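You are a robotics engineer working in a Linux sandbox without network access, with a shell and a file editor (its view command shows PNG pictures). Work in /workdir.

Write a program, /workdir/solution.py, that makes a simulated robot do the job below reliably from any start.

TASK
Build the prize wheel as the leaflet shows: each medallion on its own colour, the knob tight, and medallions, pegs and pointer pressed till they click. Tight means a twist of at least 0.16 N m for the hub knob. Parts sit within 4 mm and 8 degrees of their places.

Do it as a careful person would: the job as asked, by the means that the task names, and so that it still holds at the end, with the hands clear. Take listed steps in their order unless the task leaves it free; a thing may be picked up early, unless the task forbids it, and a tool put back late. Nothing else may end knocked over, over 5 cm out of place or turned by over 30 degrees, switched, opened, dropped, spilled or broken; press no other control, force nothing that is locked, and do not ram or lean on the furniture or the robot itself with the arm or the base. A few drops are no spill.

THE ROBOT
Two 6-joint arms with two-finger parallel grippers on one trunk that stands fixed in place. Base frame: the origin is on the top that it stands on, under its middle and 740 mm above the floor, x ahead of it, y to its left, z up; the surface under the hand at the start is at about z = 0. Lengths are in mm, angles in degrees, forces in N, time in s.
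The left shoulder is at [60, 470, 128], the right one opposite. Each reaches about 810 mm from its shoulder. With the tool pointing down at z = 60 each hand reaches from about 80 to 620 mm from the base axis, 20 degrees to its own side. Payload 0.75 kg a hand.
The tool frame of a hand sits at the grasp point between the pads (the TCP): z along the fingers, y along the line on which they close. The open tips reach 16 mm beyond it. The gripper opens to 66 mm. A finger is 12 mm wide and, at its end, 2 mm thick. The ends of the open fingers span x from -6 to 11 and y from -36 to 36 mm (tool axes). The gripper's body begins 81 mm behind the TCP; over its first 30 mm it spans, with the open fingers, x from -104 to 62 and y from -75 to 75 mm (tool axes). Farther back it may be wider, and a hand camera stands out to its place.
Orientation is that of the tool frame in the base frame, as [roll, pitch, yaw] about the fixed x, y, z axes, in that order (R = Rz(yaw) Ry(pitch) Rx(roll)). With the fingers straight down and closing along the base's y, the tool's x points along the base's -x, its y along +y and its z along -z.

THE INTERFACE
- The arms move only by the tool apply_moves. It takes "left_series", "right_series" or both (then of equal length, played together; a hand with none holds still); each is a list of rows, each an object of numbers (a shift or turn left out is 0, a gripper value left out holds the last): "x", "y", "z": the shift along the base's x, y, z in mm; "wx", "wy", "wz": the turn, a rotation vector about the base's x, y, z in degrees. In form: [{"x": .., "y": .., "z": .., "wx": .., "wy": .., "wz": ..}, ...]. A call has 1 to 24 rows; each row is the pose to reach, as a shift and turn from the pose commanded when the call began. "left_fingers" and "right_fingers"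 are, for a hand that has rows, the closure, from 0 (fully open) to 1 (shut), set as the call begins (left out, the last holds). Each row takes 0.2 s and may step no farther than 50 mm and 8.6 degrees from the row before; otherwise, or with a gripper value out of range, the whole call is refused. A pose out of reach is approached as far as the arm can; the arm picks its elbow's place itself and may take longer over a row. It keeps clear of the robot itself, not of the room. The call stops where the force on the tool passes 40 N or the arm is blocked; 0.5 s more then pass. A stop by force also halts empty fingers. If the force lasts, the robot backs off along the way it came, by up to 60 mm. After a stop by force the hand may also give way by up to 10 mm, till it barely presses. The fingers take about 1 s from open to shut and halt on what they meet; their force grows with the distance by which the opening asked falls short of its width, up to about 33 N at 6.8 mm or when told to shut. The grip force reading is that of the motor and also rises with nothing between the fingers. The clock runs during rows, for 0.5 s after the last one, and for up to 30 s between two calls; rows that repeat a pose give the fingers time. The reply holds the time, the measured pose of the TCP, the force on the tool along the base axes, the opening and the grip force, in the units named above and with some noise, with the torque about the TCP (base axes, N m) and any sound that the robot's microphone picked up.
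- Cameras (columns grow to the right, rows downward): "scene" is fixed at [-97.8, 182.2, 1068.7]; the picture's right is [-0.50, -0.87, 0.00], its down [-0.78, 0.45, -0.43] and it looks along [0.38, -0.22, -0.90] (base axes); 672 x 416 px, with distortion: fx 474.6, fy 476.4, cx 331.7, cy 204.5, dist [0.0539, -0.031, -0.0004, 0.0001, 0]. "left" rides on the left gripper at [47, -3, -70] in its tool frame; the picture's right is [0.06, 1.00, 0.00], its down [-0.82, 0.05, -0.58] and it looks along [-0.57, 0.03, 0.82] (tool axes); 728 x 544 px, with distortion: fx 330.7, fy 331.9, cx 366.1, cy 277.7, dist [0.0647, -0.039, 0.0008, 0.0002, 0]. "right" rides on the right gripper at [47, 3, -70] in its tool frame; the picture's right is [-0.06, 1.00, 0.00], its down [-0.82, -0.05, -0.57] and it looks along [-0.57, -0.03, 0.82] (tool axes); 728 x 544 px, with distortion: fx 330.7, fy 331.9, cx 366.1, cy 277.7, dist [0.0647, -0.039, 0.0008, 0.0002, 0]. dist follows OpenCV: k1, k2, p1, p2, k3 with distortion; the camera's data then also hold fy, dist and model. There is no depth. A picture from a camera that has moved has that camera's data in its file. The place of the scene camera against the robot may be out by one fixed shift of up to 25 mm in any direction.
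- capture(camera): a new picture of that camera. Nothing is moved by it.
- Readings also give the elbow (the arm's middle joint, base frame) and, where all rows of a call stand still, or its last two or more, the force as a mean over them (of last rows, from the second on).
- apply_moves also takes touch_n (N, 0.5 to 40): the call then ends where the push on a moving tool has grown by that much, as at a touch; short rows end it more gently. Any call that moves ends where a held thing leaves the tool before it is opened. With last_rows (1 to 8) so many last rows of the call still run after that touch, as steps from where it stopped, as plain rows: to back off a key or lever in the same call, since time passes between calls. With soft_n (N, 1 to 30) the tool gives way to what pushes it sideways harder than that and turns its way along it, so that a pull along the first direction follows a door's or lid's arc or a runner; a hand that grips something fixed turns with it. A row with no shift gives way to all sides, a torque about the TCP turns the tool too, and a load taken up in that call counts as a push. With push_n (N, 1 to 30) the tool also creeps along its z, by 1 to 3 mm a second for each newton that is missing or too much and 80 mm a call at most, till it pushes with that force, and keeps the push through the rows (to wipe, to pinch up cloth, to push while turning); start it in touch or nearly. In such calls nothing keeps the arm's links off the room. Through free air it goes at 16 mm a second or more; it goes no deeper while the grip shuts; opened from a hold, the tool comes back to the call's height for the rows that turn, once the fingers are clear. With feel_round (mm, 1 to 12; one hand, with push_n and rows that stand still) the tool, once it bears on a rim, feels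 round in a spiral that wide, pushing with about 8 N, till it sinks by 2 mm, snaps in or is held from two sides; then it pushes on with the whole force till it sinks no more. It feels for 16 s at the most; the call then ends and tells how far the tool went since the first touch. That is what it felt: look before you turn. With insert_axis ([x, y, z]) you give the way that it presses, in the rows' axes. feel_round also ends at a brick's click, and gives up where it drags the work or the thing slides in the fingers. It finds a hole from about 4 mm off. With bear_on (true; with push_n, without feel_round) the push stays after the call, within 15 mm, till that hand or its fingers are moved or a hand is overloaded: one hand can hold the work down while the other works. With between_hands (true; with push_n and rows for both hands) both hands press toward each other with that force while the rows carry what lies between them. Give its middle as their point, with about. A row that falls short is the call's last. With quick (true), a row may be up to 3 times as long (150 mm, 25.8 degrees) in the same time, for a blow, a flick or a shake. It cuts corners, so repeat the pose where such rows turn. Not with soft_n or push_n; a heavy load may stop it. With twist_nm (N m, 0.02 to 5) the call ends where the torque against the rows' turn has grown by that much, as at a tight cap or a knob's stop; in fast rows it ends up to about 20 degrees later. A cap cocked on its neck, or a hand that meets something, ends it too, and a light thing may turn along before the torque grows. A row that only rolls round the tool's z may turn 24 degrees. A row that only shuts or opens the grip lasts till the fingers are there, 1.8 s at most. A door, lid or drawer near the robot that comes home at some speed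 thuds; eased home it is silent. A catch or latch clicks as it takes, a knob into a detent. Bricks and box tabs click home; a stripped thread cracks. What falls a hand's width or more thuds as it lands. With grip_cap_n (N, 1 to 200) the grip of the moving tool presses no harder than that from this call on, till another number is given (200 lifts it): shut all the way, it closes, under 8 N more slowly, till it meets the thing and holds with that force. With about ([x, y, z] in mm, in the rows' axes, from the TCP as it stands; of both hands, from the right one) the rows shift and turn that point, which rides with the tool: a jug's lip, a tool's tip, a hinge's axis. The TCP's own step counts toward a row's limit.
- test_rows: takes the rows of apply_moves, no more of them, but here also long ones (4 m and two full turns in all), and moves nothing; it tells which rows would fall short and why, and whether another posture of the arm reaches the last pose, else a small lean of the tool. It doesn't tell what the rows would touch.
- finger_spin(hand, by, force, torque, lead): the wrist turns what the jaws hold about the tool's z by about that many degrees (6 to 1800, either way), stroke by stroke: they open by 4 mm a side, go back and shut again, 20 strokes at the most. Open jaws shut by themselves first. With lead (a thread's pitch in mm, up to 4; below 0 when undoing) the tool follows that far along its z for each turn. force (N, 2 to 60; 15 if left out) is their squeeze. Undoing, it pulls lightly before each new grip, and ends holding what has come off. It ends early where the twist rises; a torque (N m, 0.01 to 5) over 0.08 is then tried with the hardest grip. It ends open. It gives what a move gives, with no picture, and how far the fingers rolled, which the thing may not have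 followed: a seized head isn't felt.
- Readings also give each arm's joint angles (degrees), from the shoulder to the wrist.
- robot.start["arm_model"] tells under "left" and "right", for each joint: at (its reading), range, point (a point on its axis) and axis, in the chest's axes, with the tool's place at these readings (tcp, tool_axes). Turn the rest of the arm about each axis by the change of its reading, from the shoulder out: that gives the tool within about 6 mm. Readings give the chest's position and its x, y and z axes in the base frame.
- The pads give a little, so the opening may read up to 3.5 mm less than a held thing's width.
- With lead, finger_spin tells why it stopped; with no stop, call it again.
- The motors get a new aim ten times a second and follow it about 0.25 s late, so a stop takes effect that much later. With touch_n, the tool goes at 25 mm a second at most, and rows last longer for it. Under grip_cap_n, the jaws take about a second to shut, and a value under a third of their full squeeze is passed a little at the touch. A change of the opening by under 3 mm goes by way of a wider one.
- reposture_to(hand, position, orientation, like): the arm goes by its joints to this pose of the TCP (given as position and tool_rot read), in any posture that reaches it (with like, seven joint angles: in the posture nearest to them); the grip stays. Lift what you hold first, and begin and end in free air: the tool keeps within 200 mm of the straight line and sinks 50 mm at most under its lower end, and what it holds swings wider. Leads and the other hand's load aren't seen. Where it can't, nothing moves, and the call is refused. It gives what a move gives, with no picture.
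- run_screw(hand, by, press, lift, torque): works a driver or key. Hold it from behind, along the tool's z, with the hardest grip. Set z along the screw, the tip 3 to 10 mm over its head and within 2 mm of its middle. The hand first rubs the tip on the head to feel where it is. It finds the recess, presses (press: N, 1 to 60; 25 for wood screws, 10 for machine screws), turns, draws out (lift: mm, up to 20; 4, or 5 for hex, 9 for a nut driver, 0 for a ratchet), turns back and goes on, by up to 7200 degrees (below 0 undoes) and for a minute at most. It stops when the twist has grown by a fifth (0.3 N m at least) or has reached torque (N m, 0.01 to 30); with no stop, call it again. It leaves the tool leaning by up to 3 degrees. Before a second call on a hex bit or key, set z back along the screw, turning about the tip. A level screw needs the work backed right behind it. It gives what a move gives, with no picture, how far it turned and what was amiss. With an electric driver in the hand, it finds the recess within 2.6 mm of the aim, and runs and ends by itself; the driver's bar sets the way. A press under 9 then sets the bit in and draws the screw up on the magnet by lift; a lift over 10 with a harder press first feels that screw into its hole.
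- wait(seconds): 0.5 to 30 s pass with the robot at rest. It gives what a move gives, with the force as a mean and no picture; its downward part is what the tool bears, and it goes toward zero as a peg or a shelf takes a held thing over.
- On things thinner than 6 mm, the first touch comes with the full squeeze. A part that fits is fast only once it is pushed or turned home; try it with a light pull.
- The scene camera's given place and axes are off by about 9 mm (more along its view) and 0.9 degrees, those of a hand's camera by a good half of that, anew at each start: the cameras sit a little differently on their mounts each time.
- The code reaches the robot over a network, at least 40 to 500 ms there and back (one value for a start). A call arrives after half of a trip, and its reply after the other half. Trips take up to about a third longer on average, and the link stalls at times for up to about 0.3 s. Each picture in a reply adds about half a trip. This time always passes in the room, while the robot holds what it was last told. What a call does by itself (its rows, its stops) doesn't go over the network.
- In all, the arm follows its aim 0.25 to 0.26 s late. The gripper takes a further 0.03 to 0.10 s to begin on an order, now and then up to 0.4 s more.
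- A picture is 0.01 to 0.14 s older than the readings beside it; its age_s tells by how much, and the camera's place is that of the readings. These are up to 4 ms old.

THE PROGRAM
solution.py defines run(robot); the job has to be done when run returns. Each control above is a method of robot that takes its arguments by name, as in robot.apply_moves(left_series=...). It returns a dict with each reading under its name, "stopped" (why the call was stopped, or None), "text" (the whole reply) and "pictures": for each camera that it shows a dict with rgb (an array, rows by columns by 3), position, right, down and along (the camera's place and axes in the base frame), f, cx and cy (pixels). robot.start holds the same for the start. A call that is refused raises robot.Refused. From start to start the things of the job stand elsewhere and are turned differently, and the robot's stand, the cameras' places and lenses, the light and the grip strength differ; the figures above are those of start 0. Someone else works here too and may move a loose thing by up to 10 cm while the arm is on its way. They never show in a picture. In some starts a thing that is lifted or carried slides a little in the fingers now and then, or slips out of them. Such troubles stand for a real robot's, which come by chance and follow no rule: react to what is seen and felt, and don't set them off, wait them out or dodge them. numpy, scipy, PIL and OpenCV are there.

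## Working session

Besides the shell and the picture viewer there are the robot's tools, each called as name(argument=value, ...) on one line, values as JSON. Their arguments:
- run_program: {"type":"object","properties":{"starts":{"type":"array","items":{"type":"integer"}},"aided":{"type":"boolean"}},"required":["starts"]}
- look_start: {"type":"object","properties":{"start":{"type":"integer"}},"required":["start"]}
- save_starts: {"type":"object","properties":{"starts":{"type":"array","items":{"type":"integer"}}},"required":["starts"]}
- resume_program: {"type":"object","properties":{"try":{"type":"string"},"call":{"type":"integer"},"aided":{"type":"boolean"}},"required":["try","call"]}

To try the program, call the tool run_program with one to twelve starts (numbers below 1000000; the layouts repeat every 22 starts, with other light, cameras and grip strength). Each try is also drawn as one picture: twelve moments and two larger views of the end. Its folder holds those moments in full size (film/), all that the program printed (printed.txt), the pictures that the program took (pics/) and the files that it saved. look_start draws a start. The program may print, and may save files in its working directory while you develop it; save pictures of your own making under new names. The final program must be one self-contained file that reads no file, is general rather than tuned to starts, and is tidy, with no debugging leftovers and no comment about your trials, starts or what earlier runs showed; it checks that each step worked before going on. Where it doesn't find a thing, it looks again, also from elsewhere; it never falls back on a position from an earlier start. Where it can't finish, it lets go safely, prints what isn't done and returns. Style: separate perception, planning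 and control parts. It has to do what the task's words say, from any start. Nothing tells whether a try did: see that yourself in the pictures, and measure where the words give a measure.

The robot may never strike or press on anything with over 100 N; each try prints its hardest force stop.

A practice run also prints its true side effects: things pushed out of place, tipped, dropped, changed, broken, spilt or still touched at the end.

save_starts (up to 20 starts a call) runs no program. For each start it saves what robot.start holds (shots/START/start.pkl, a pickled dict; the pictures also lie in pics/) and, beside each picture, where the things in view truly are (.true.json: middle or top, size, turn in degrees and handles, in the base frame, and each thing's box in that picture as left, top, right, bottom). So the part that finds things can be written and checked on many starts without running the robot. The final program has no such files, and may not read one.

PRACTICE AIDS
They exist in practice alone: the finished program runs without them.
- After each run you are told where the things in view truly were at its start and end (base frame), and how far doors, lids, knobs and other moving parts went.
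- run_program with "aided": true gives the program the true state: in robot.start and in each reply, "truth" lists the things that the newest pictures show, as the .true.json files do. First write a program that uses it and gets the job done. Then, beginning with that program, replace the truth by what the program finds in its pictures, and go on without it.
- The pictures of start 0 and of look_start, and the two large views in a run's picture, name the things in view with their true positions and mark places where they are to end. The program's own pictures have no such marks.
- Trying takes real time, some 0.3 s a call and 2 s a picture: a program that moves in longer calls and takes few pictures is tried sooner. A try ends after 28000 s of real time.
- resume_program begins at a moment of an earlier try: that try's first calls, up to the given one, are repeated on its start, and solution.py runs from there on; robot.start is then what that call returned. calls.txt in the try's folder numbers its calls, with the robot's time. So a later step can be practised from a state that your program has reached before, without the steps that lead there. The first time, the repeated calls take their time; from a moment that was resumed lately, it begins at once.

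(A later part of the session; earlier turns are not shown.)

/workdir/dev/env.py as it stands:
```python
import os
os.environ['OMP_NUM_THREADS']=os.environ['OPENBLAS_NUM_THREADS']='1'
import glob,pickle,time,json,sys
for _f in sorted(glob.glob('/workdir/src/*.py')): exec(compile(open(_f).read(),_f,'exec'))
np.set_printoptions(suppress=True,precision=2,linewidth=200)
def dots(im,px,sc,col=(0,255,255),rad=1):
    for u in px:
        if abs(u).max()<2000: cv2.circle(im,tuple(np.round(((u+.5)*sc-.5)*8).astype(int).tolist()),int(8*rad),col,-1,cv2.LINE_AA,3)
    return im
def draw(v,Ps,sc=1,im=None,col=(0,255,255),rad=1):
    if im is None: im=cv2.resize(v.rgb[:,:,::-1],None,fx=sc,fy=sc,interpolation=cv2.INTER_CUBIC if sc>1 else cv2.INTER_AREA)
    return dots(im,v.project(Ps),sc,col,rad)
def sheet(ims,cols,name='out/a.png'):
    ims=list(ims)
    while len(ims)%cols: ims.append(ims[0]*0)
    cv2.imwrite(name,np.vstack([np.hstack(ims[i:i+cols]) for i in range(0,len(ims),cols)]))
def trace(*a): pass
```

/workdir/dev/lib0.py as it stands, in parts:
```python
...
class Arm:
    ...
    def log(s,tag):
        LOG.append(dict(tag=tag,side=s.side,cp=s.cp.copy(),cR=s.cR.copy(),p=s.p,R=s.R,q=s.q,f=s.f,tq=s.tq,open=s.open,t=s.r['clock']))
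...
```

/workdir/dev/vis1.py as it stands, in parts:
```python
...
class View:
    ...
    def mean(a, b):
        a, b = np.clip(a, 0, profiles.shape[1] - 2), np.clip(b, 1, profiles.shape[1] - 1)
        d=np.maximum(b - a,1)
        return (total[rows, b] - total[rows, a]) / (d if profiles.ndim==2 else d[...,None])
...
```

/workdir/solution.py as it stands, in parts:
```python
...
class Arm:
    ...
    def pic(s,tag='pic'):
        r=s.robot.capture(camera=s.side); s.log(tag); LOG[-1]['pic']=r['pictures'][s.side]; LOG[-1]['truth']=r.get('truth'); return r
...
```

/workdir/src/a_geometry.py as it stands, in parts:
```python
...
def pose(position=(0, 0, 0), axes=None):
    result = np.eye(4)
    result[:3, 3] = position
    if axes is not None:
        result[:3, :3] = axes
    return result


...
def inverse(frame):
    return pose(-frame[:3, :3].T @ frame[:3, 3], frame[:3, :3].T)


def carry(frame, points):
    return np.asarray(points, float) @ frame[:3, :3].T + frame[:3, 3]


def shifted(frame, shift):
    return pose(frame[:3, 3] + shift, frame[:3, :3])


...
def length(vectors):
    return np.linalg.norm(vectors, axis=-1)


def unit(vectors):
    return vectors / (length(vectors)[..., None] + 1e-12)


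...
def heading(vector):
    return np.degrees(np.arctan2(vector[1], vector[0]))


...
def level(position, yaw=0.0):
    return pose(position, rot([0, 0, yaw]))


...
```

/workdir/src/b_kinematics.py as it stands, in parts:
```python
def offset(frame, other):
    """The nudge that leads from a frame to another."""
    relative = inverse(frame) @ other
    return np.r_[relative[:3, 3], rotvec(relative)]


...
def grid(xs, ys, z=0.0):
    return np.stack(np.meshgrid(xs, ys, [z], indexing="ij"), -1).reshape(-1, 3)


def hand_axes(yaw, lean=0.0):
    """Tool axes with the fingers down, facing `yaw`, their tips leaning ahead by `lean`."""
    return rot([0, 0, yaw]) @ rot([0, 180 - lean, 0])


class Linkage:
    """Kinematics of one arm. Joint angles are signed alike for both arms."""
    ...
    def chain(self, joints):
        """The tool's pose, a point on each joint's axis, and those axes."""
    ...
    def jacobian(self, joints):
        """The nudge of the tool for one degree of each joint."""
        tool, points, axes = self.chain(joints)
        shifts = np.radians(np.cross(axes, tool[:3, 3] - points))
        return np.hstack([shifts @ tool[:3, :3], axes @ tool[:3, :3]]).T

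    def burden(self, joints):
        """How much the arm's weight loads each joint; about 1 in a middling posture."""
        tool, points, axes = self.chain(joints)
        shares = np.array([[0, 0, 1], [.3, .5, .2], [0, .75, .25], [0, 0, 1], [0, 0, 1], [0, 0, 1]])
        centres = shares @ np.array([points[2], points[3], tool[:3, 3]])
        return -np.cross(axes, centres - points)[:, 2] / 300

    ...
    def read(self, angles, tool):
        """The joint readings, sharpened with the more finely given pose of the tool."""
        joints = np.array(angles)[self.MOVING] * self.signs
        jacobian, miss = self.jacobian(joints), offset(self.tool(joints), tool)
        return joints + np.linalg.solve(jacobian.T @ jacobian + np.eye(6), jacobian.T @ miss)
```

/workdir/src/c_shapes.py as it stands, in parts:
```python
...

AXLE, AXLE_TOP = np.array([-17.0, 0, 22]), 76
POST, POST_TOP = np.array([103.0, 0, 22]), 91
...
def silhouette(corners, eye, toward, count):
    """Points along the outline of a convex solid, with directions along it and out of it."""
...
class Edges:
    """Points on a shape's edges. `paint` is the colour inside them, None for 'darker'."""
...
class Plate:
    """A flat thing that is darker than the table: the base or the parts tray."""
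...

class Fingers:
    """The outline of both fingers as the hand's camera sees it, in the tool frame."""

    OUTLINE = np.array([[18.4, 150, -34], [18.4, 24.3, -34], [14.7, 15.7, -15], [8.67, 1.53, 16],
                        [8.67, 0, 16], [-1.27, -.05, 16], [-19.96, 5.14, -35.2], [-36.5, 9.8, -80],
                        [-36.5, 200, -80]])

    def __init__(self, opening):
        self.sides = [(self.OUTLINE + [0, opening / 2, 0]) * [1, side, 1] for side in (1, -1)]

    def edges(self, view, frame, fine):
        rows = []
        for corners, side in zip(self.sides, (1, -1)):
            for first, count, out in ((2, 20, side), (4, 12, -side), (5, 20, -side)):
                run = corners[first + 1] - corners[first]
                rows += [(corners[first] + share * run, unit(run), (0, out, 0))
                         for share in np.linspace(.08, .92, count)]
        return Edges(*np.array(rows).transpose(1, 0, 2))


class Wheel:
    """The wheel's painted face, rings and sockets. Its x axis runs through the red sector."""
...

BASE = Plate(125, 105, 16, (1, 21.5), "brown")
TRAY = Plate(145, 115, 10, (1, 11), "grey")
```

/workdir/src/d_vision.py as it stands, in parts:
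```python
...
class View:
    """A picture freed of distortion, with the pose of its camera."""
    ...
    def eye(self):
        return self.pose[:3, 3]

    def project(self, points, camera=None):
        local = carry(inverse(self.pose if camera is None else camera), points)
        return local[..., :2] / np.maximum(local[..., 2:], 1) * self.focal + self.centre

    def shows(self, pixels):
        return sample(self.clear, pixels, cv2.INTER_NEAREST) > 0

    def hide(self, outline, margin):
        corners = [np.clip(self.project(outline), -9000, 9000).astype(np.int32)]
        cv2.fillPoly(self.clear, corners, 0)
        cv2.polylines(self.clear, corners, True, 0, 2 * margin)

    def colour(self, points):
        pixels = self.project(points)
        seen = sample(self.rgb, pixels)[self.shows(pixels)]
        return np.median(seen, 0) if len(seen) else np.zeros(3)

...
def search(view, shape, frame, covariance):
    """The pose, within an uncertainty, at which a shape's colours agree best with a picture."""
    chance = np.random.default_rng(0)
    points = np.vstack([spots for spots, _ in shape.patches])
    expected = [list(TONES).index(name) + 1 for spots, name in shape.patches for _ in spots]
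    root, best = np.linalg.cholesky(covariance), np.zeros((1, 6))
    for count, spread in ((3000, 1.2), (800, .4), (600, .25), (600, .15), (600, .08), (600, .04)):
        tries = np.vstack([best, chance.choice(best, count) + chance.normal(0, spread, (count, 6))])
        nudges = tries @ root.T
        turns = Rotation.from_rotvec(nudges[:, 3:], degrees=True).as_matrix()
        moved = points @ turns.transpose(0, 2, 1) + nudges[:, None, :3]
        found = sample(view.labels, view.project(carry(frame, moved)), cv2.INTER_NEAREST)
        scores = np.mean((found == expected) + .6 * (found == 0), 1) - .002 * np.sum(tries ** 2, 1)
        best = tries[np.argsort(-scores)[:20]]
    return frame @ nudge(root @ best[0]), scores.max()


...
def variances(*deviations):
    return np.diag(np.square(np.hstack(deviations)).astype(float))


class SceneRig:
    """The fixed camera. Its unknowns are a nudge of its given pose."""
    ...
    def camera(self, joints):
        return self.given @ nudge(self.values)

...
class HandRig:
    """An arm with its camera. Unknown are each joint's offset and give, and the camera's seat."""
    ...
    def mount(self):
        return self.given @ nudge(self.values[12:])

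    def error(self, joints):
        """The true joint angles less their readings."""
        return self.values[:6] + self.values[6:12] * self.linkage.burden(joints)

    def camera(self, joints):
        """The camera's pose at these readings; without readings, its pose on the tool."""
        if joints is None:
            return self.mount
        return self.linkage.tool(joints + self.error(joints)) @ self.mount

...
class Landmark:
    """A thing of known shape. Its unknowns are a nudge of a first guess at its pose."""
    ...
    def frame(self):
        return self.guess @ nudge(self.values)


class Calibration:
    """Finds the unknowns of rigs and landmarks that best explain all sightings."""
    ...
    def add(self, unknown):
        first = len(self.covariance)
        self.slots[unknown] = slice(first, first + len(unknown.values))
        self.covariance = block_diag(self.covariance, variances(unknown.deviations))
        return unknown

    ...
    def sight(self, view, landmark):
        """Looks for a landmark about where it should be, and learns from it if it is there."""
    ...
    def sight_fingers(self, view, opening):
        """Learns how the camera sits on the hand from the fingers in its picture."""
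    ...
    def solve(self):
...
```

View /workdir/out/a.png

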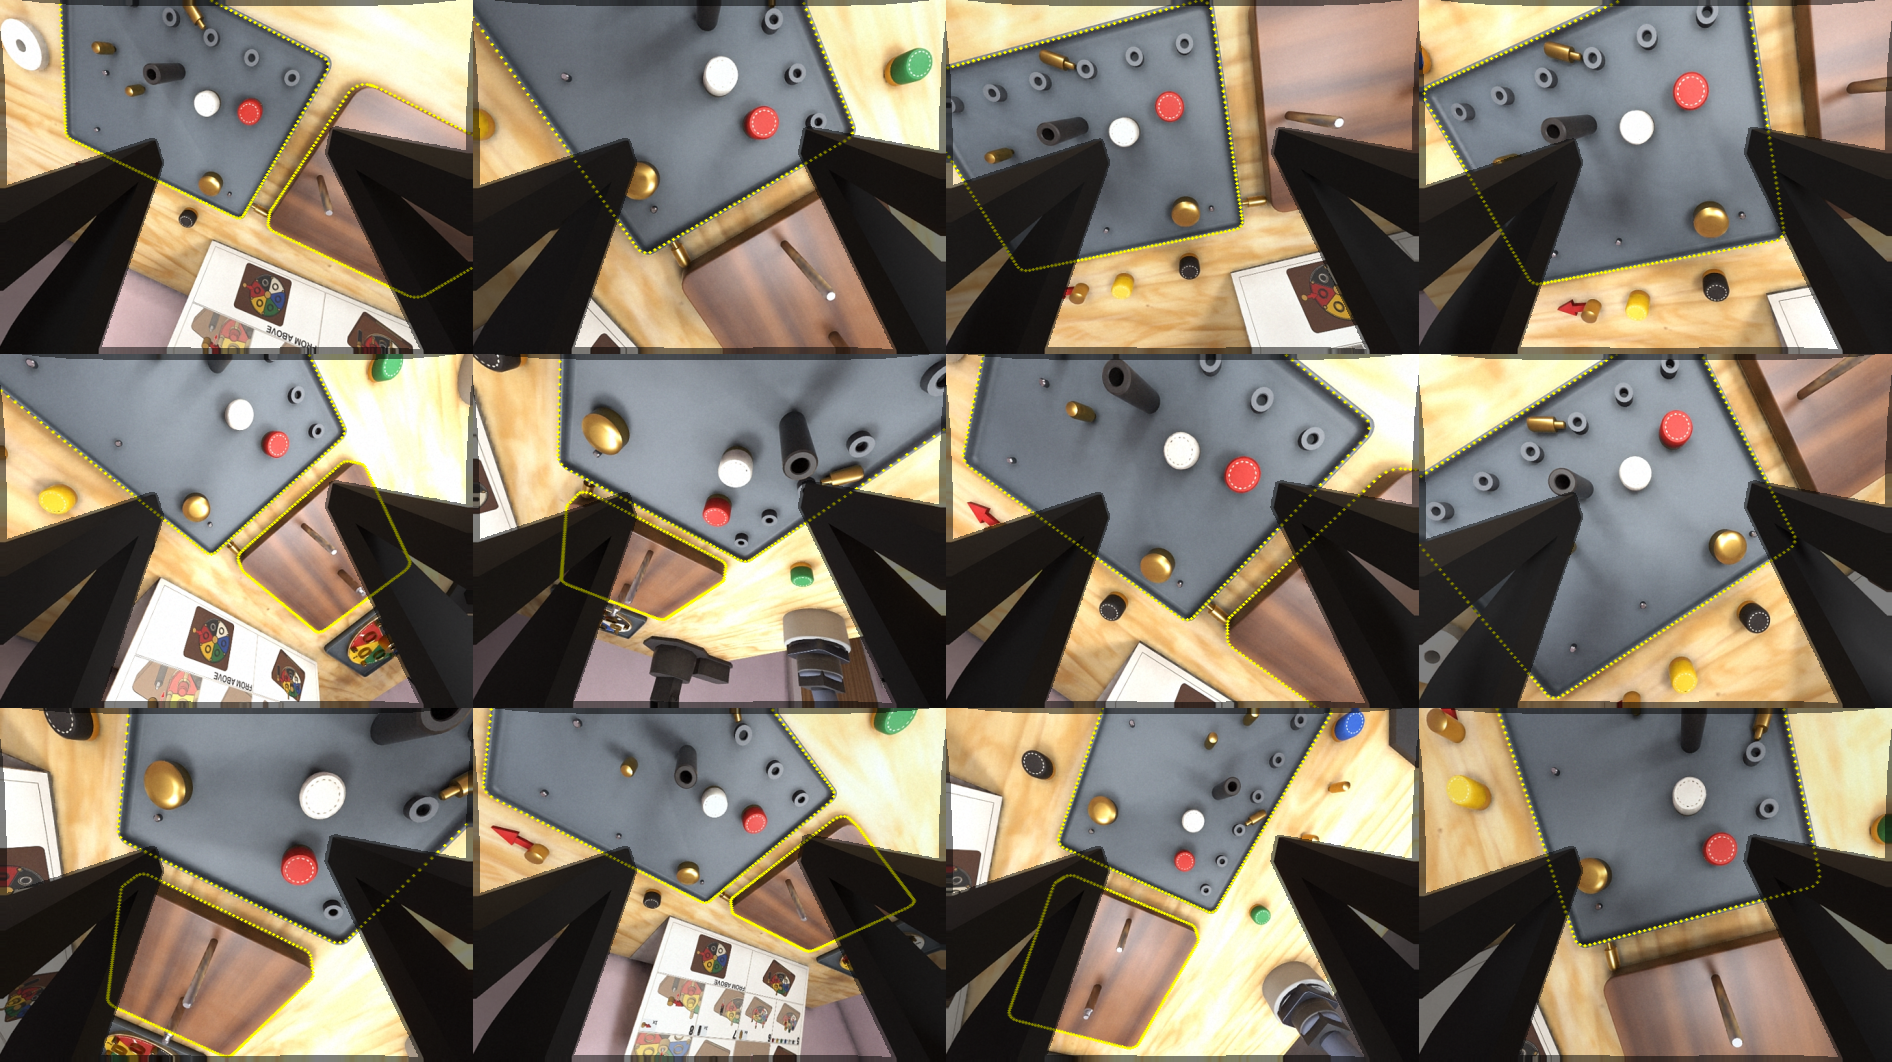

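```bash
cd /workdir && cat > dev/t3.py <<'E'
exec(open('dev/env.py').read())
from scipy.optimize import least_squares
def calib(s):
    D=pickle.load(open(f'runs/004_start{s}/log.pkl','rb')); st=D['start']; T={t['name']:t for t in json.load(open(f'shots/{s}/pics/000_scene.true.json'))['things']}
    C=Calibration(); v=View(st['pictures']['scene']); v.rig=C.add(SceneRig(v)); b=T['wheel base']['centre'][:2]; w=T['prize wheel']
    L=[C.add(Landmark(BASE,level([*b,0],-90),[.3,.3,.1,.03,.03,.3])),C.add(Landmark(TRAY,level([b[0],b[1]-303,0],-90),[5,5,.1,.03,.03,1])),C.add(Landmark(Wheel(),level([*w['centre'][:2],4],w['yaw']),[.3,.3,.1,.03,.03,.3]))]
    for m in L: C.sight(v,m)
    V=[v]; R={}
    for l in D['log']:
        if l['tag']=='pic':
            side=l['side']; v=View(l['pic']); T=pose(l['p'],l['R']); first=side not in R
            if first: R[side]=C.add(HandRig(Linkage(st['arm_model'][side],st['chest position']),inverse(T)@v.pose))
            rig=v.rig=R[side]; v.joints=rig.linkage.read(np.insert(l['q'],2,0),T); v.pose=rig.camera(v.joints)
            if first: C.sight_fingers(v,l['open'])
            for o in Fingers(l['open']).sides: v.hide(carry(v.pose@inverse(rig.mount),o),3)
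            for m in (L[2::-2] if side=='left' else L[1::-1]): C.sight(v,m)
            V.append(v)
    for v in V: v.pose=v.rig.camera(v.joints)
    return C,L,R,V
if __name__=='__main__':
    C,L,R,V=calib(0); v=V[0]
    for r in R.values(): print(r.values.reshape(3,6))
    print([(m.frame[:3,3],heading(m.frame[:,0])) for m in L])
    def cs(p): return np.array([[p[0]+p[3],p[1]+p[2],p[4]],[p[0]+p[3],p[1]-p[2],p[4]],[p[0],p[1]+p[2],0],[p[0],p[1]-p[2],0]])
    o=least_squares(lambda p:(v.project(cs(p))-[(122,90),(296,19),(170,204),(326,135)]).ravel(),[530,40,215,100,280]); print(o.x,o.fun)
    c=cs(o.x); P=np.vstack([np.linspace(c[a],c[b],40) for a,b in ((0,1),(1,3),(3,2),(2,0))])
    W=sorted(V,key=lambda v:-v.shows(v.project(P)).sum())[1:7]
    sheet([draw(v,P,.8) for v in W],3)
E
python3 dev/t3.py
```

```text
[[-2.1  -0.42 -0.03  3.17 -1.05 -2.7 ]
 [ 0.    0.32 -0.1   1.27  0.24  0.  ]
 [ 1.72  3.89 -0.87  0.04 -0.16 -0.21]]
[[-0.15  0.34  0.02 -0.5   0.98  3.19]
 [ 0.   -0.36 -0.12 -0.18  0.22 -0.  ]
 [ 0.65 -2.4  12.82  0.14 -0.76 -0.13]]
[(array([357.7 ,  40.49,  -0.05]), np.float64(-90.12339997258495)), (array([ 362.77, -262.26,    0.01]), np.float64(-90.21517458867919)), (array([373.82, 315.25,   4.04]), np.float64(-60.018452283866154))]
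[542.12  45.38 214.56 137.85 277.82] [-6.14  4.95 -2.12 -0.69  9.77 -0.89 -0.11 -4.61]
```

View /workdir/out/a.png

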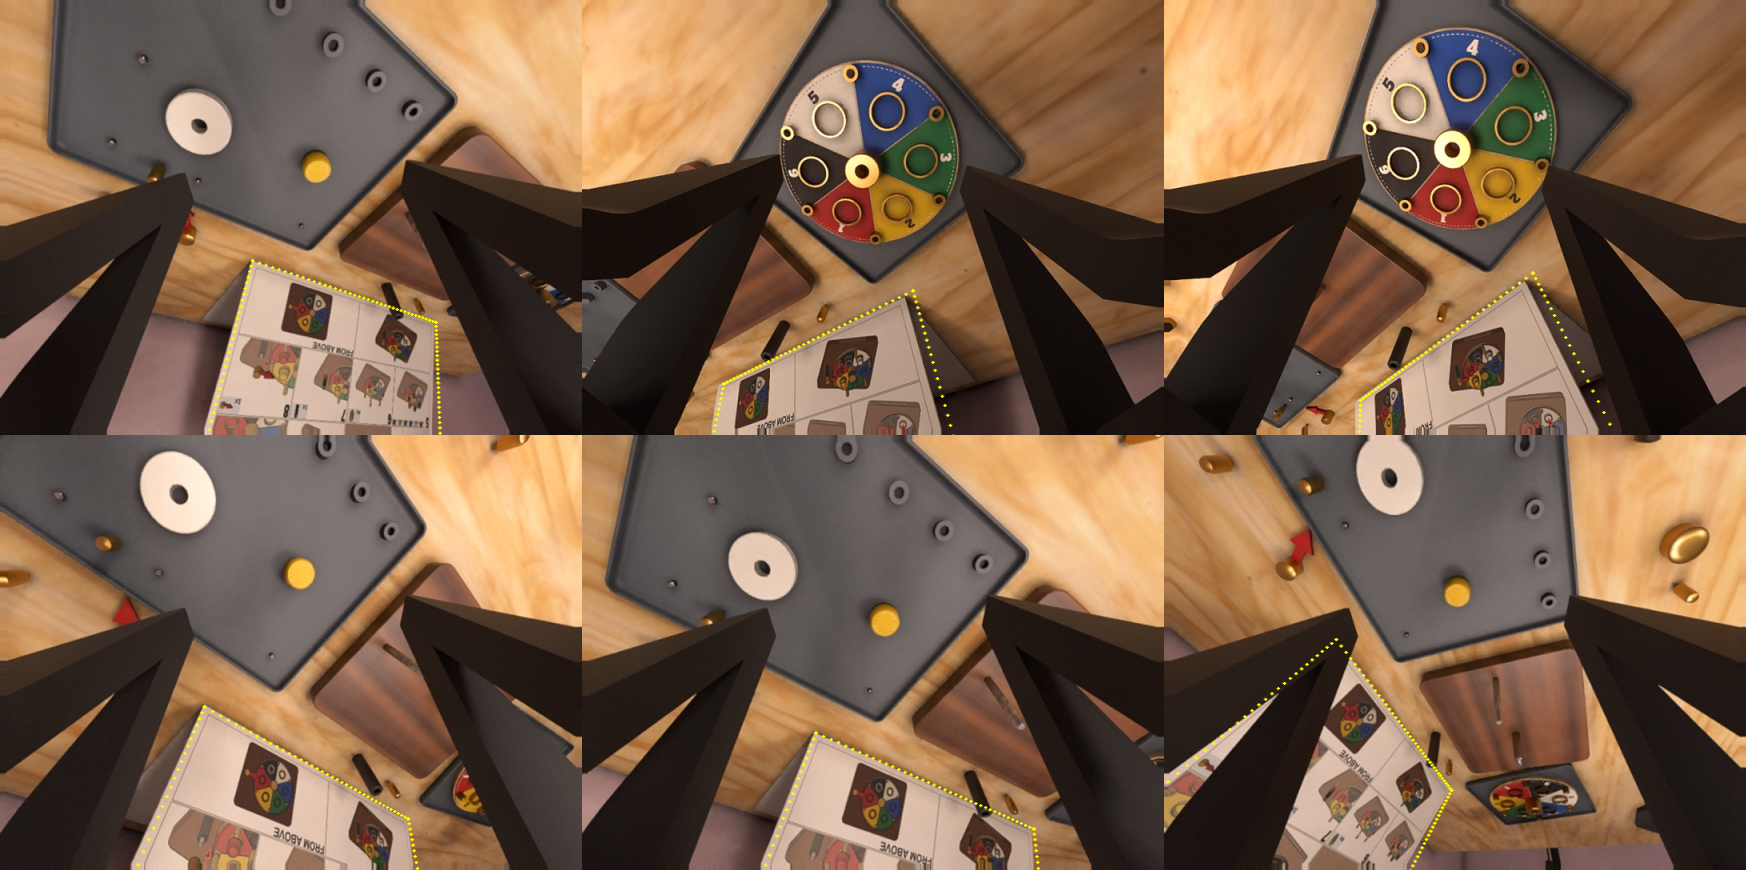

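```bash
cd /workdir && python3 - <<'E'
s=open('src/c_shapes.py').read()
s=s.replace('''class Fingers:''','''class Leaflet:
    """The leaflet on its stand. Its frame lies at the middle of its foot; it leans back along x."""

    HALF_WIDTH, HEIGHT, LEAN = 212, 305, 25

    def __init__(self):
        self.slope = rot([0, self.LEAN - 90, 0])
        self.corners = grid((0, self.HEIGHT), (-self.HALF_WIDTH, self.HALF_WIDTH)) @ self.slope.T
        across = np.linspace(-1, 1, 15) * (self.HALF_WIDTH - 9)
        margins = np.vstack([grid([9, 20], across), grid(range(30, 300, 30), across[[0, -1]])])
        around = np.vstack([grid([-10, -25], across), grid([5], across[[0, -1]] * 1.15)])
        self.patches = [(margins @ self.slope.T, "white"), (around, "wood")]

    def edges(self, view, frame, fine):
        outline = silhouette(self.corners, carry(inverse(frame), view.eye), self.slope[:, 2], 200)
        return Edges(*outline, paint=view.colour(carry(frame, self.patches[0][0]))[None])


class Fingers:''')
s=s.replace('''BASE = Plate(''','''WHEEL, LEAFLET = Wheel(), Leaflet()
BASE = Plate(''')
open('src/c_shapes.py','w').write(s)
E
cat > src/f_planning.py <<'E'


# =============================================================================================
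# Planning: free space, paths, viewpoints and grasps.
# =============================================================================================

def block(frame, half_x, half_y, height, corner=0.0):
    """An obstacle: a box with rounded corners that stands on its frame."""
    return inverse(frame @ pose(UP * height / 2))[:3], (half_x, half_y, height / 2), corner


def drum(frame, radius, height):
    return block(frame, radius, radius, height, radius)


class Space:
    """The table and a set of obstacles on it."""

    def __init__(self, blocks):
        self.frames, self.halves, self.corners = map(np.array, zip(*blocks))

    def distance(self, points):
        """From each point to the nearest obstacle; negative inside."""
        beyond = np.abs(self.frames[..., :3] @ points.T + self.frames[..., 3:])
        x, y, z = (beyond - self.halves[..., None]).transpose(1, 0, 2)
        corner = self.corners[:, None]
        return np.minimum(self.joined(self.joined(x + corner, y + corner) - corner, z).min(0),
                          points[:, 2])

    @staticmethod
    def joined(a, b):
        larger = np.maximum(a, b)
        return np.where(np.minimum(a, b) > 0, np.sqrt(a * a + b * b), larger)

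    def clearance(self, tool, body):
        """The least distance to a body on the tool, given as rows of point and radius."""
        return np.min(self.distance(carry(tool, body[:, :3])) - body[:, 3])


def hand_body(opening):
    """Balls that stand for the fingers, the gripper with its cameras, and the wrist."""
    balls = []
    for back in (0, 4, 9, 15, 22, 30, 40, 52, 68):
        half, inner = 5 + .366 * min(back, 60), opening / 2 + .1 * back
        outer = opening / 2 + 2 + .455 * min(back, 60)
        section = [(x * half, inner) for x in (-1, -.5, 0, .5, 1)]
        section += [(x * (5 + .2 * back), outer) for x in (-1, 0, 1)]
        balls += [(PAD + x, y * side, TIP - back, back / 20) for x, y in section for side in (1, -1)]
    balls += [(*p, 7) for p in grid((-35, -10, 15), np.linspace(-72, 72, 7), -84)]
    balls += [(*p, 7) for p in grid((38, 59), np.linspace(-72, 72, 7), -84)]
    balls += [(*p, 7) for p in grid((-101, -70), (-25, 0, 25), -84)]
    balls += [(*p, 7) for p in grid((-101, 59), (-40, 0, 40), -125)]
    return np.array(balls + [(47, 0, -72, 14), (0, 0, -150, 45), (0, 0, -200, 50)])


def line(start, goal, stride, turn=5.0):
    """Evenly spaced poses on the straight way from one pose to another."""
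    way = gap(goal, start)
    count = int(np.ceil(max(length(way[:3]) / stride, length(way[3:]) / turn, 1)))
    return [pose(start[:3, 3] + way[:3] * share, rot(way[3:] * share) @ start[:3, :3])
            for share in np.arange(1, count + 1) / count]


def joint_line(linkage, start, goal):
    speeds = np.array([linkage.jacobian(joints) @ (goal - start)
                       for joints in np.linspace(start, goal, 3)])
    count = max(length(speeds[:, :3]).max() / 44, length(speeds[:, 3:]).max() / 7.5,
                np.abs(goal - start).max() / 12, 1)
    return list(np.linspace(start, goal, int(np.ceil(count)) + 1)[1:])


def raised(linkage, joints, height):
    """The joints with the tool at least so high, drawn back where the arm is too short."""
    tool = linkage.tool(joints)
    rise = max(height - tool[2, 3], 0)
    upright = linkage.solve(shifted(tool, UP * rise), joints[3], 4)
    if upright is not None and np.abs(upright - joints).max() < 45:
        return upright
    return joints - np.array([0, 1, .3, 0, 0, 0]) * rise / 11


def route(linkage, start, goal, space, body):
    """A path of joint angles that passes over the obstacles, no higher than it must."""
    def room(joints):
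        return space.clearance(linkage.tool(joints), body)

    wanted, options = min(22, room(start) - 1, room(goal) - 1), []
    for height in (0, 110, 150, 200, 260):
        stops = [start, raised(linkage, start, height), raised(linkage, goal, height), goal]
        folded = np.r_[(start[0] + goal[0]) / 2, REST[1:5], (start[5] + goal[5]) / 2]
        for stops in [stops] + [stops[:2] + [folded] + stops[2:]] * (height > 150):
            path = [joints for a, b in zip(stops, stops[1:]) if np.abs(a - b).max() > 1e-3
                    for joints in joint_line(linkage, a, b)] or [goal]
            options.append((min(map(room, path)), path))
            if options[-1][0] >= wanted:
                return path
    return max(options, key=lambda option: option[0])[1]


def strain(joints):
    """How awkward a posture is: forearm rolled, wrist or elbow nearly straight, hand spun far."""
    return ((joints[3] / 40) ** 2 + (joints[5] / 150) ** 2 + (max(25 - abs(joints[4]), 0) / 12) ** 2
            + (max(40 - joints[2], 0) / 15) ** 2)


def vantages(rig, targets, space, distances, count, seed):
    """Random postures, well clear of everything, from which the camera sees some target."""
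    chance, body, found = np.random.default_rng(seed), hand_body(WIDE_OPEN), []
    sight = rig.mount[:3, :3] @ unit(np.array([0, -.38, 1]))
    for target in chance.choice(targets, 8 * count):
        yaw = heading(target - rig.linkage.shoulder)
        axes = (hand_axes(yaw, chance.uniform(-22, 28)) @ rot([chance.normal(0, 8), 0, 0])
                @ rot([0, 0, chance.normal(0, 45)]))
        reach = rig.mount[:3, 3] + sight * chance.uniform(*distances)
        tool = pose(target - axes @ reach, axes)
        joints = rig.linkage.solve(tool, margin=9)
        if joints is not None and joints[4] > 20 and strain(joints) < 2:
            if space.clearance(tool, body) > 45 and unfolded(rig.linkage, joints):
                found.append(joints)
        if len(found) == count:
            break
    return found


def unfolded(linkage, joints):
    """Whether the hand keeps away from the arm's own foot and upper arm."""
    tool, points, _ = linkage.chain(joints)
    corners = carry(tool, np.vstack([grid((-104, 62), (-75, 0, 75), -95), [[0, 0, 0]]])) - points[1]
    upper = points[2] - points[1]
    nearest = np.clip(corners @ upper / (upper @ upper), 0, 1)[:, None] * upper
    return length(corners - nearest).min() > 70 and length((points[3] - points[1])[:2]) > 90


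def in_picture(camera, points):
    """Which points a hand camera at this pose has in view, past its open fingers."""
    x, y, depth = carry(inverse(camera), points).T
    x, y = np.abs(x) / np.maximum(depth, 1), y / np.maximum(depth, 1)
    return (y > -.68) & (y < .45) & np.where(y < -.3, x < .9, x < .3 + .25 * y)


def cover(rig, cells, space, seed):
    """Few postures whose pictures show each cell of the table twice, from near and apart."""
    postures = vantages(rig, cells, space, (200, 290), 250, seed)
    cameras = [rig.linkage.tool(joints) @ rig.mount for joints in postures]
    sights = np.array([camera[:3, 3] - cells for camera in cameras]).reshape(-1, len(cells), 3)
    useful = (length(sights) < 350) & (unit(sights)[..., 2] > .55)
    useful &= np.array([in_picture(camera, cells) for camera in cameras], bool).reshape(useful.shape)
    needed, chosen = np.full(len(cells), 2), []
    while postures and np.max(useful @ needed) > len(cells) / 60:
        best = np.argmax(useful @ needed)
        chosen.append(postures[best])
        needed = np.maximum(needed - useful[best], 0)
        useful &= ~(useful[best] & (np.sum(unit(sights) * unit(sights[best]), -1) > .96))
    return chosen


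def tour(start, postures):
    """The postures in an order that keeps the ways short."""
    left = list(postures)
    while left:
        start = left.pop(int(np.argmin([length(joints - start) for joints in left])))
        yield start
E
cat > src/g_control.py <<'E'


# =============================================================================================
# Control: moving one arm.
# =============================================================================================

class Setback(Exception):
    """A step did not go as planned."""


class Arm:
    """One arm, moved in true (calibrated) coordinates, with its sag and friction allowed for."""

    FRICTION = np.array([.22, .58, .51, .19, .15, .40])
    SAG = np.array([0, .9, .55, .5, .5, 0])

    def __init__(self, robot, side):
        self.robot, self.side = robot, side
        self.linkage = Linkage(robot.start["arm_model"][side], robot.start["chest position"])
        self.slack = np.zeros(6)
        self.take(robot.start)
        camera = View(robot.start["pictures"][side]).pose
        self.rig = HandRig(self.linkage, inverse(self.linkage.tool(self.readings)) @ camera)

    def take(self, reply):
        axes = Rotation.from_euler("xyz", reply[self.side + "_tool_rot"], degrees=True).as_matrix()
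        self.readings = self.linkage.read(reply[self.side + "_joint angles"],
                                          pose(reply[self.side + "_position"], axes))
        self.opening = reply[self.side + "_opening"]
        self.reply = reply
        return reply

    @property
    def joints(self):
        return self.readings + self.rig.error(self.readings)

    @property
    def tool(self):
        return self.linkage.tool(self.joints)

    def order(self, joints):
        """The joint angles to command so that the arm comes to rest at the given true ones."""
        return (joints - self.rig.error(joints) + self.FRICTION * self.slack
                - self.SAG * self.linkage.burden(joints))

    def send(self, rows, opening=None, **options):
        series = [dict(zip(("x", "y", "z", "wx", "wy", "wz"), map(float, row))) for row in rows]
        if opening is not None:
            options[self.side + "_fingers"] = float(np.clip(1 - opening / WIDE_OPEN, 0, 1))
        return self.take(self.robot.apply_moves(**{self.side + "_series": series}, **options))

    def follow(self, path, **options):
        """Runs through true joint angles, at most one row of the robot's apart."""
        path = list(path)
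        while path:
            last = self.joints
            poses = [self.linkage.tool(self.order(last))]
            while path and len(poses) < 22:
                joints = path.pop(0)
                self.slack = np.clip(self.slack + (joints - last) / .04, -1, 1)
                poses += line(poses[-1], self.linkage.tool(self.order(joints)), 49, 8.4)
                last = joints
            reply = self.send([gap(goal, poses[0]) for goal in poses[1:25]], **options)
            trace("follow", self, last)  # DEV
            if reply["stopped"] or length(gap(self.linkage.tool(last), self.tool)[:3]) > 30:
                raise Setback(f"the {self.side} arm was held up ({reply['stopped']})")

    def reposture(self, joints):
        self.slack = np.sign(joints - self.joints)
        tool = self.linkage.tool(self.order(joints))
        angles = np.insert(self.order(joints) * self.linkage.signs, 2, 0)
        euler = Rotation.from_matrix(tool[:3, :3]).as_euler("xyz", degrees=True)
        self.take(self.robot.reposture_to(hand=self.side, position=tool[:3, 3].tolist(),
                                          orientation=euler.tolist(), like=angles.tolist()))

    def travel(self, goal, space, load=np.zeros((0, 4)), **options):
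        body = np.vstack([hand_body(options.get("opening", self.opening)), load])
        self.follow(route(self.linkage, self.joints, goal, space, body), **options)

    def glide(self, goal, stride=15.0, **options):
        """Moves the tool straight to a pose."""
        path = [self.joints]
        for tool in line(self.tool, goal, stride):
            path.append(self.linkage.solve(tool, path[-1][3]))
            if path[-1] is None or np.abs(path[-1] - path[-2]).max() > 60:
                raise Setback(f"the {self.side} arm does not reach")
        self.follow(path[1:], **options)

    def look(self):
        view = View(self.robot.capture(camera=self.side)["pictures"][self.side])
        view.rig, view.joints = self.rig, self.readings
        view.pose = self.rig.camera(self.readings)
        trace("look", self, view)  # DEV
        return view

    def mask(self, view):
        for outline in Fingers(self.opening).sides:
            view.hide(carry(self.tool, outline), 3)
        return view
E
cat > src/h_job.py <<'E'


# =============================================================================================
# The job.
# =============================================================================================

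class Job:
    def __init__(self, robot):
        self.robot, self.calibration = robot, Calibration()
        self.arms = self.left, self.right = Arm(robot, "left"), Arm(robot, "right")
        for arm in self.arms:
            self.calibration.add(arm.rig)
        self.marks, self.seeds = {}, itertools.count()

    def space(self):
        blocks = [drum(np.eye(4), 48, 130), drum(np.eye(4), 35, 600)]
        for arm in self.arms:
            foot = pose(arm.linkage.shoulder * [1, 1, 0])
            blocks += [drum(foot, 108, 22), drum(foot, 72, 160)]
        if self.marks:
            base, leaflet = self.marks["base"].frame, self.marks["leaflet"].frame
            blocks += [block(base, *BASE.size, BASE.corner), drum(base @ pose(AXLE), 6, AXLE_TOP - 22),
                       drum(base @ pose(POST), 4, POST_TOP - 22),
                       block(leaflet @ pose(axes=LEAFLET.slope) @ pose([LEAFLET.HEIGHT / 2, 0, -60]),
                             LEAFLET.HEIGHT / 2, LEAFLET.HALF_WIDTH, 60), block(np.eye(4), 900, 900, 62)]
        return Space(blocks)

    def park(self, arm):
        arm.travel(REST + [np.sign(arm.linkage.shoulder[1]) * 15, 0, 0, 0, 0, 0], self.space())

    def overview(self):
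        for arm in self.arms:
            self.park(arm)
        view = View(self.robot.capture(camera="scene")["pictures"]["scene"])
        view.rig = self.calibration.add(SceneRig(view))
        trace("look", None, view)  # DEV
        for name, shape, at, yaw, turn in (("base", BASE, (320, 50, 0), -90, 10),
                                           ("tray", TRAY, (320, -250, 0), -90, 10),
                                           ("wheel", WHEEL, (320, 330, 4), -90, 70),
                                           ("leaflet", LEAFLET, (500, 50, 0), 0, 5)):
            frame, score = search(view, shape, level(at, yaw), variances(80, 80, .01, .01, .01, turn))
            self.marks[name] = self.calibration.add(
                Landmark(shape, level([*frame[:2, 3], at[2]], heading(frame[:, 0])),
                         [30, 30, .2, .03, .03, 6]))
            self.calibration.sight(view, self.marks[name])

    def observe(self, arm, joints):
        arm.travel(joints, self.space())
        view = arm.look()
        if not getattr(arm, "seated", False):
            arm.seated = self.calibration.sight_fingers(view, arm.opening)
        arm.mask(view)
        for mark in sorted(self.marks.values(), key=lambda mark: length(mark.frame[:3, 3] - view.eye)):
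            if length(mark.frame[:3, 3] - view.eye) < 520:
                self.calibration.sight(view, mark)
        return view

    def calibrate(self, arm, names):
        for distances, count in (((340, 400), 1), ((200, 300), 4)):
            postures = [joints for name in names for joints in vantages(
                arm.rig, [self.marks[name].frame[:3, 3]], self.space(), distances, count,
                next(self.seeds))]
            for joints in tour(arm.joints, postures):
                self.observe(arm, joints)

    def survey(self):
        cells = carry(self.marks["tray"].frame, grid(np.arange(-460, 300, 25), np.arange(-290, 270, 25), 10))
        local = carry(inverse(self.marks["leaflet"].frame), cells)
        cells = cells[((local[:, 0] < 0) | (np.abs(local[:, 1]) > 220)) & (self.space().distance(cells + 75 * UP) > 15)]
        for joints in tour(self.right.joints, cover(self.right.rig, cells, self.space(), next(self.seeds))):
            self.observe(self.right, joints)
E
python3 - <<'E'
s=open('/workdir/src/c_shapes.py').read()
s=s.replace('''AXLE, AXLE_TOP''','''WIDE_OPEN = 66.0
PAD, TIP = 3.3, 16.0  # tool x of the middle of the fingers, tool z of their ends
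REST = np.array([0.0, -30, 112, 0, 98, 0])  # a folded posture with the hand high

AXLE, AXLE_TOP''')
open('/workdir/src/c_shapes.py','w').write(s)
s=open('/workdir/src/d_vision.py').read()
s=s.replace("scores = np.mean((found == expected) + .6 * (found == 0), 1) - .002 * np.sum(tries ** 2, 1)","scores = np.sum(found == expected, 1) / (np.sum(found > 0, 1) + 8)\n        scores -= .002 * np.sum(tries ** 2, 1)")
open('/workdir/src/d_vision.py','w').write(s)
E
cat > dev/hook.py <<'E'

# ---------------- DEV ----------------
import pickle, time, os, traceback
np.set_printoptions(suppress=True,precision=2,linewidth=220)
LOGF=[]; VIEWS=[]; MOVES=[]; T0=time.time()
def log(*a): LOGF.append(' '.join(map(str,a)))
STD=('clock','left_','right_','chest','left joints','right joints')
class Spy:
    def __init__(s,robot): s.r=robot; s.start=robot.start; s.Refused=robot.Refused; s.n=0; s.truth=robot.start.get('truth'); s.t=0
    def __getattr__(s,k):
        def f(**a):
            t=time.time(); s.n+=1; r=getattr(s.r,k)(**a); s.t+=time.time()-t
            if r.get('truth'): s.truth=r['truth']
            if k=='capture': s.pic=r['pictures'][a['camera']]; log(f'#{s.n} capture',a['camera']); return r
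            side=a.get('hand') or ('left' if 'left_series' in a else 'right')
            o={x:(np.round(y,2).tolist() if not isinstance(y,str) else y) for x,y in a.items() if 'series' not in x}
            ex=[l for l in r['text'].split('\n') if l and not l.startswith(STD)]
            if side+'_position' in r: log(f'#{s.n}',k,side,len(a.get(side+'_series',[])),o,'t',r['clock'],np.array(r[side+'_position']),'f',np.array(r[side+'_wrist_force']),'tq',np.array(r[side+'_torque']),'op',r[side+'_opening'],r[side+'_grip_force'],r['stopped'] or '',ex or '')
            else: log(f'#{s.n}',k,r['text'])
            return r
        return f
def trace(tag,*a):
    if tag=='sight': v,l,f,d=a; log('   sight',type(l.shape).__name__,'doubt %.1f m %.0f sh %.2f'%(d,f.matched,f.share),offset(l.frame,f.frame))
    elif tag=='fingers': log('   fingers',a[1].share)
    elif tag=='follow':
        arm,q=a; log('      miss',gap(arm.tool,arm.linkage.tool(q)),'dq',arm.joints-q,'q',q.round(0)); MOVES.append((arm.side,q,arm.joints-q,arm.slack))
    elif tag=='look':
        arm,v=a; v.n=SPY.n; VIEWS.append(dict(n=SPY.n,pic={k:x for k,x in SPY.pic.items() if k!='rgb'},side=arm and arm.side,joints=v.joints,opening=arm and arm.opening,pose=v.pose,mount=arm and arm.rig.mount,truth=SPY.truth,slack=arm and arm.slack))
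    else: log('  ',tag,*a)
def run(robot):
    global SPY,job
    SPY=Spy(robot); job=None
    try: job=Job(SPY); main(job)
    except Exception: log(traceback.format_exc()); print(traceback.format_exc()[-600:])
    finally:
        print('calls',SPY.n,'real %.0f robot %.0f'%(time.time()-T0,SPY.t))
        open('log.txt','w').write('\n'.join(LOGF))
        pickle.dump(dict(views=VIEWS,moves=MOVES,start={k:v for k,v in robot.start.items() if k!='pictures'},rigs={a.side:(a.rig.given,a.rig.values) for a in job.arms},marks={k:m.frame for k,m in job.marks.items()}),open('log.pkl','wb'))
E
cat > dev/build.sh <<'E'
#!/bin/sh
cd /workdir; cat src/*.py dev/hook.py "$@" > solution.py; python3 -c "import solution"
E
chmod +x dev/build.sh; cat > dev/x1.py <<'E'
def main(job):
    print(os.path.exists('/workdir/dev/x1.py'),os.cpu_count())
    job.overview()
    job.calibrate(job.left,['wheel','base']); job.park(job.left)
    job.calibrate(job.right,['tray','base']); log('SURVEY'); job.survey()
    for a in job.arms: log(a.rig.values.reshape(3,6))
    for k,m in job.marks.items(): log(k,m.frame[:3,3],heading(m.frame[:,0]))
E
dev/build.sh dev/x1.py
```

```text
(no output)
```

run_program(starts=[5,21], aided=true)

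```text
start 5: the program ran to its end; ended at 116 s after 85 calls; force stops 0; side effects: none; picture: runs/005_start5/film.png
truly, at the start (base frame, mm): wheel base middle [308.0, 90.0, 45.0], turned -90.0 degrees; nylon bearing middle [328.0, -412.0, 6.0], turned 49.0 degrees; prize wheel middle [324.0, 401.0, 20.0], turned -67.0 degrees; long spacer middle [274.0, -215.0, 33.0], turned -10.0 degrees; red medallion middle [276.0, -120.0, 15.0], turned 20.0 degrees; yellow medallion middle [482.0, -236.0, 11.0], turned 26.0 degrees; green medallion middle [134.0, -96.0, 11.0], turned -98.0 degrees; blue medallion middle [171.0, -349.0, 11.0], turned -51.0 degrees; white medallion middle [289.0, -169.0, 15.0], turned 162.0 degrees; hub knob middle [391.0, -130.0, 13.0], turned -30.0 degrees; black medallion middle [471.0, -143.0, 11.0], turned -140.0 degrees; brass peg middle [136.0, -221.0, 15.0], turned 109.0 degrees; brass peg middle [216.0, -210.0, 10.0], turned 149.0 degrees; brass peg middle [311.0, -253.0, 19.0], turned 61.0 degrees; brass peg middle [283.0, -295.0, 19.0], turned 86.0 degrees; brass peg middle [141.0, -290.0, 15.0], turned -33.0 degrees
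truly, at the end (base frame, mm): wheel base middle [308.0, 90.0, 45.0], turned -90.0 degrees; nylon bearing middle [328.0, -412.0, 6.0], turned 49.0 degrees; prize wheel middle [324.0, 401.0, 20.0], turned -67.0 degrees; long spacer middle [274.0, -215.0, 33.0], turned -10.0 degrees; red medallion middle [276.0, -120.0, 15.0], turned 20.0 degrees; yellow medallion middle [482.0, -236.0, 11.0], turned 26.0 degrees; green medallion middle [134.0, -96.0, 11.0], turned -98.0 degrees; blue medallion middle [171.0, -349.0, 11.0], turned -51.0 degrees; white medallion middle [289.0, -169.0, 15.0], turned 162.0 degrees; hub knob middle [391.0, -130.0, 13.0], turned -30.0 degrees; black medallion middle [471.0, -143.0, 11.0], turned -140.0 degrees; brass peg middle [136.0, -221.0, 15.0], turned 109.0 degrees; brass peg middle [216.0, -210.0, 10.0], turned 149.0 degrees; brass peg middle [311.0, -253.0, 19.0], turned 61.0 degrees; brass peg middle [283.0, -295.0, 19.0], turned 86.0 degrees; brass peg middle [141.0, -290.0, 15.0], turned -33.0 degrees
True 2
calls 85 real 105 robot 92

start 21: the program ran to its end; ended at 158 s after 84 calls; force stops 0; side effects: none; picture: runs/005_start21/film.png
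truly, at the start (base frame, mm): wheel base middle [213.0, 81.0, 45.0], turned -89.0 degrees; nylon bearing middle [-25.0, -268.0, 6.0], turned -136.0 degrees; prize wheel middle [240.0, 354.0, 20.0], turned -74.0 degrees; long spacer middle [365.0, -35.0, 29.0], turned 92.0 degrees; red medallion middle [221.0, -230.0, 15.0], turned -99.0 degrees; yellow medallion middle [200.0, -278.0, 15.0], turned 141.0 degrees; green medallion middle [175.0, -204.0, 15.0], turned -112.0 degrees; blue medallion middle [59.0, -237.0, 11.0], turned 6.0 degrees; white medallion middle [359.0, -93.0, 11.0], turned -11.0 degrees; hub knob middle [371.0, -212.0, 9.0], turned -77.0 degrees; black medallion middle [182.0, -405.0, 11.0], turned 94.0 degrees; brass peg middle [183.0, -152.0, 19.0], turned 106.0 degrees; brass peg middle [357.0, -283.0, 15.0], turned 137.0 degrees; brass peg middle [107.0, -79.0, 19.0], turned 3.0 degrees; brass peg middle [172.0, -127.0, 19.0], turned -2.0 degrees; brass peg middle [36.0, -352.0, 15.0], turned 39.0 degrees
truly, at the end (base frame, mm): wheel base middle [213.0, 81.0, 45.0], turned -89.0 degrees; nylon bearing middle [-25.0, -268.0, 6.0], turned -136.0 degrees; prize wheel middle [240.0, 354.0, 20.0], turned -74.0 degrees; long spacer middle [365.0, -35.0, 29.0], turned 92.0 degrees; red medallion middle [221.0, -230.0, 15.0], turned -99.0 degrees; yellow medallion middle [200.0, -278.0, 15.0], turned 141.0 degrees; green medallion middle [175.0, -204.0, 15.0], turned -112.0 degrees; blue medallion middle [59.0, -237.0, 11.0], turned 6.0 degrees; white medallion middle [359.0, -93.0, 11.0], turned -11.0 degrees; hub knob middle [371.0, -212.0, 9.0], turned -77.0 degrees; black medallion middle [182.0, -405.0, 11.0], turned 94.0 degrees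; brass peg middle [183.0, -152.0, 19.0], turned 106.0 degrees; brass peg middle [357.0, -283.0, 15.0], turned 137.0 degrees; brass peg middle [107.0, -79.0, 19.0], turned 3.0 degrees; brass peg middle [172.0, -127.0, 19.0], turned -2.0 degrees; brass peg middle [36.0, -352.0, 15.0], turned 39.0 degrees
True 2
calls 84 real 121 robot 109
```

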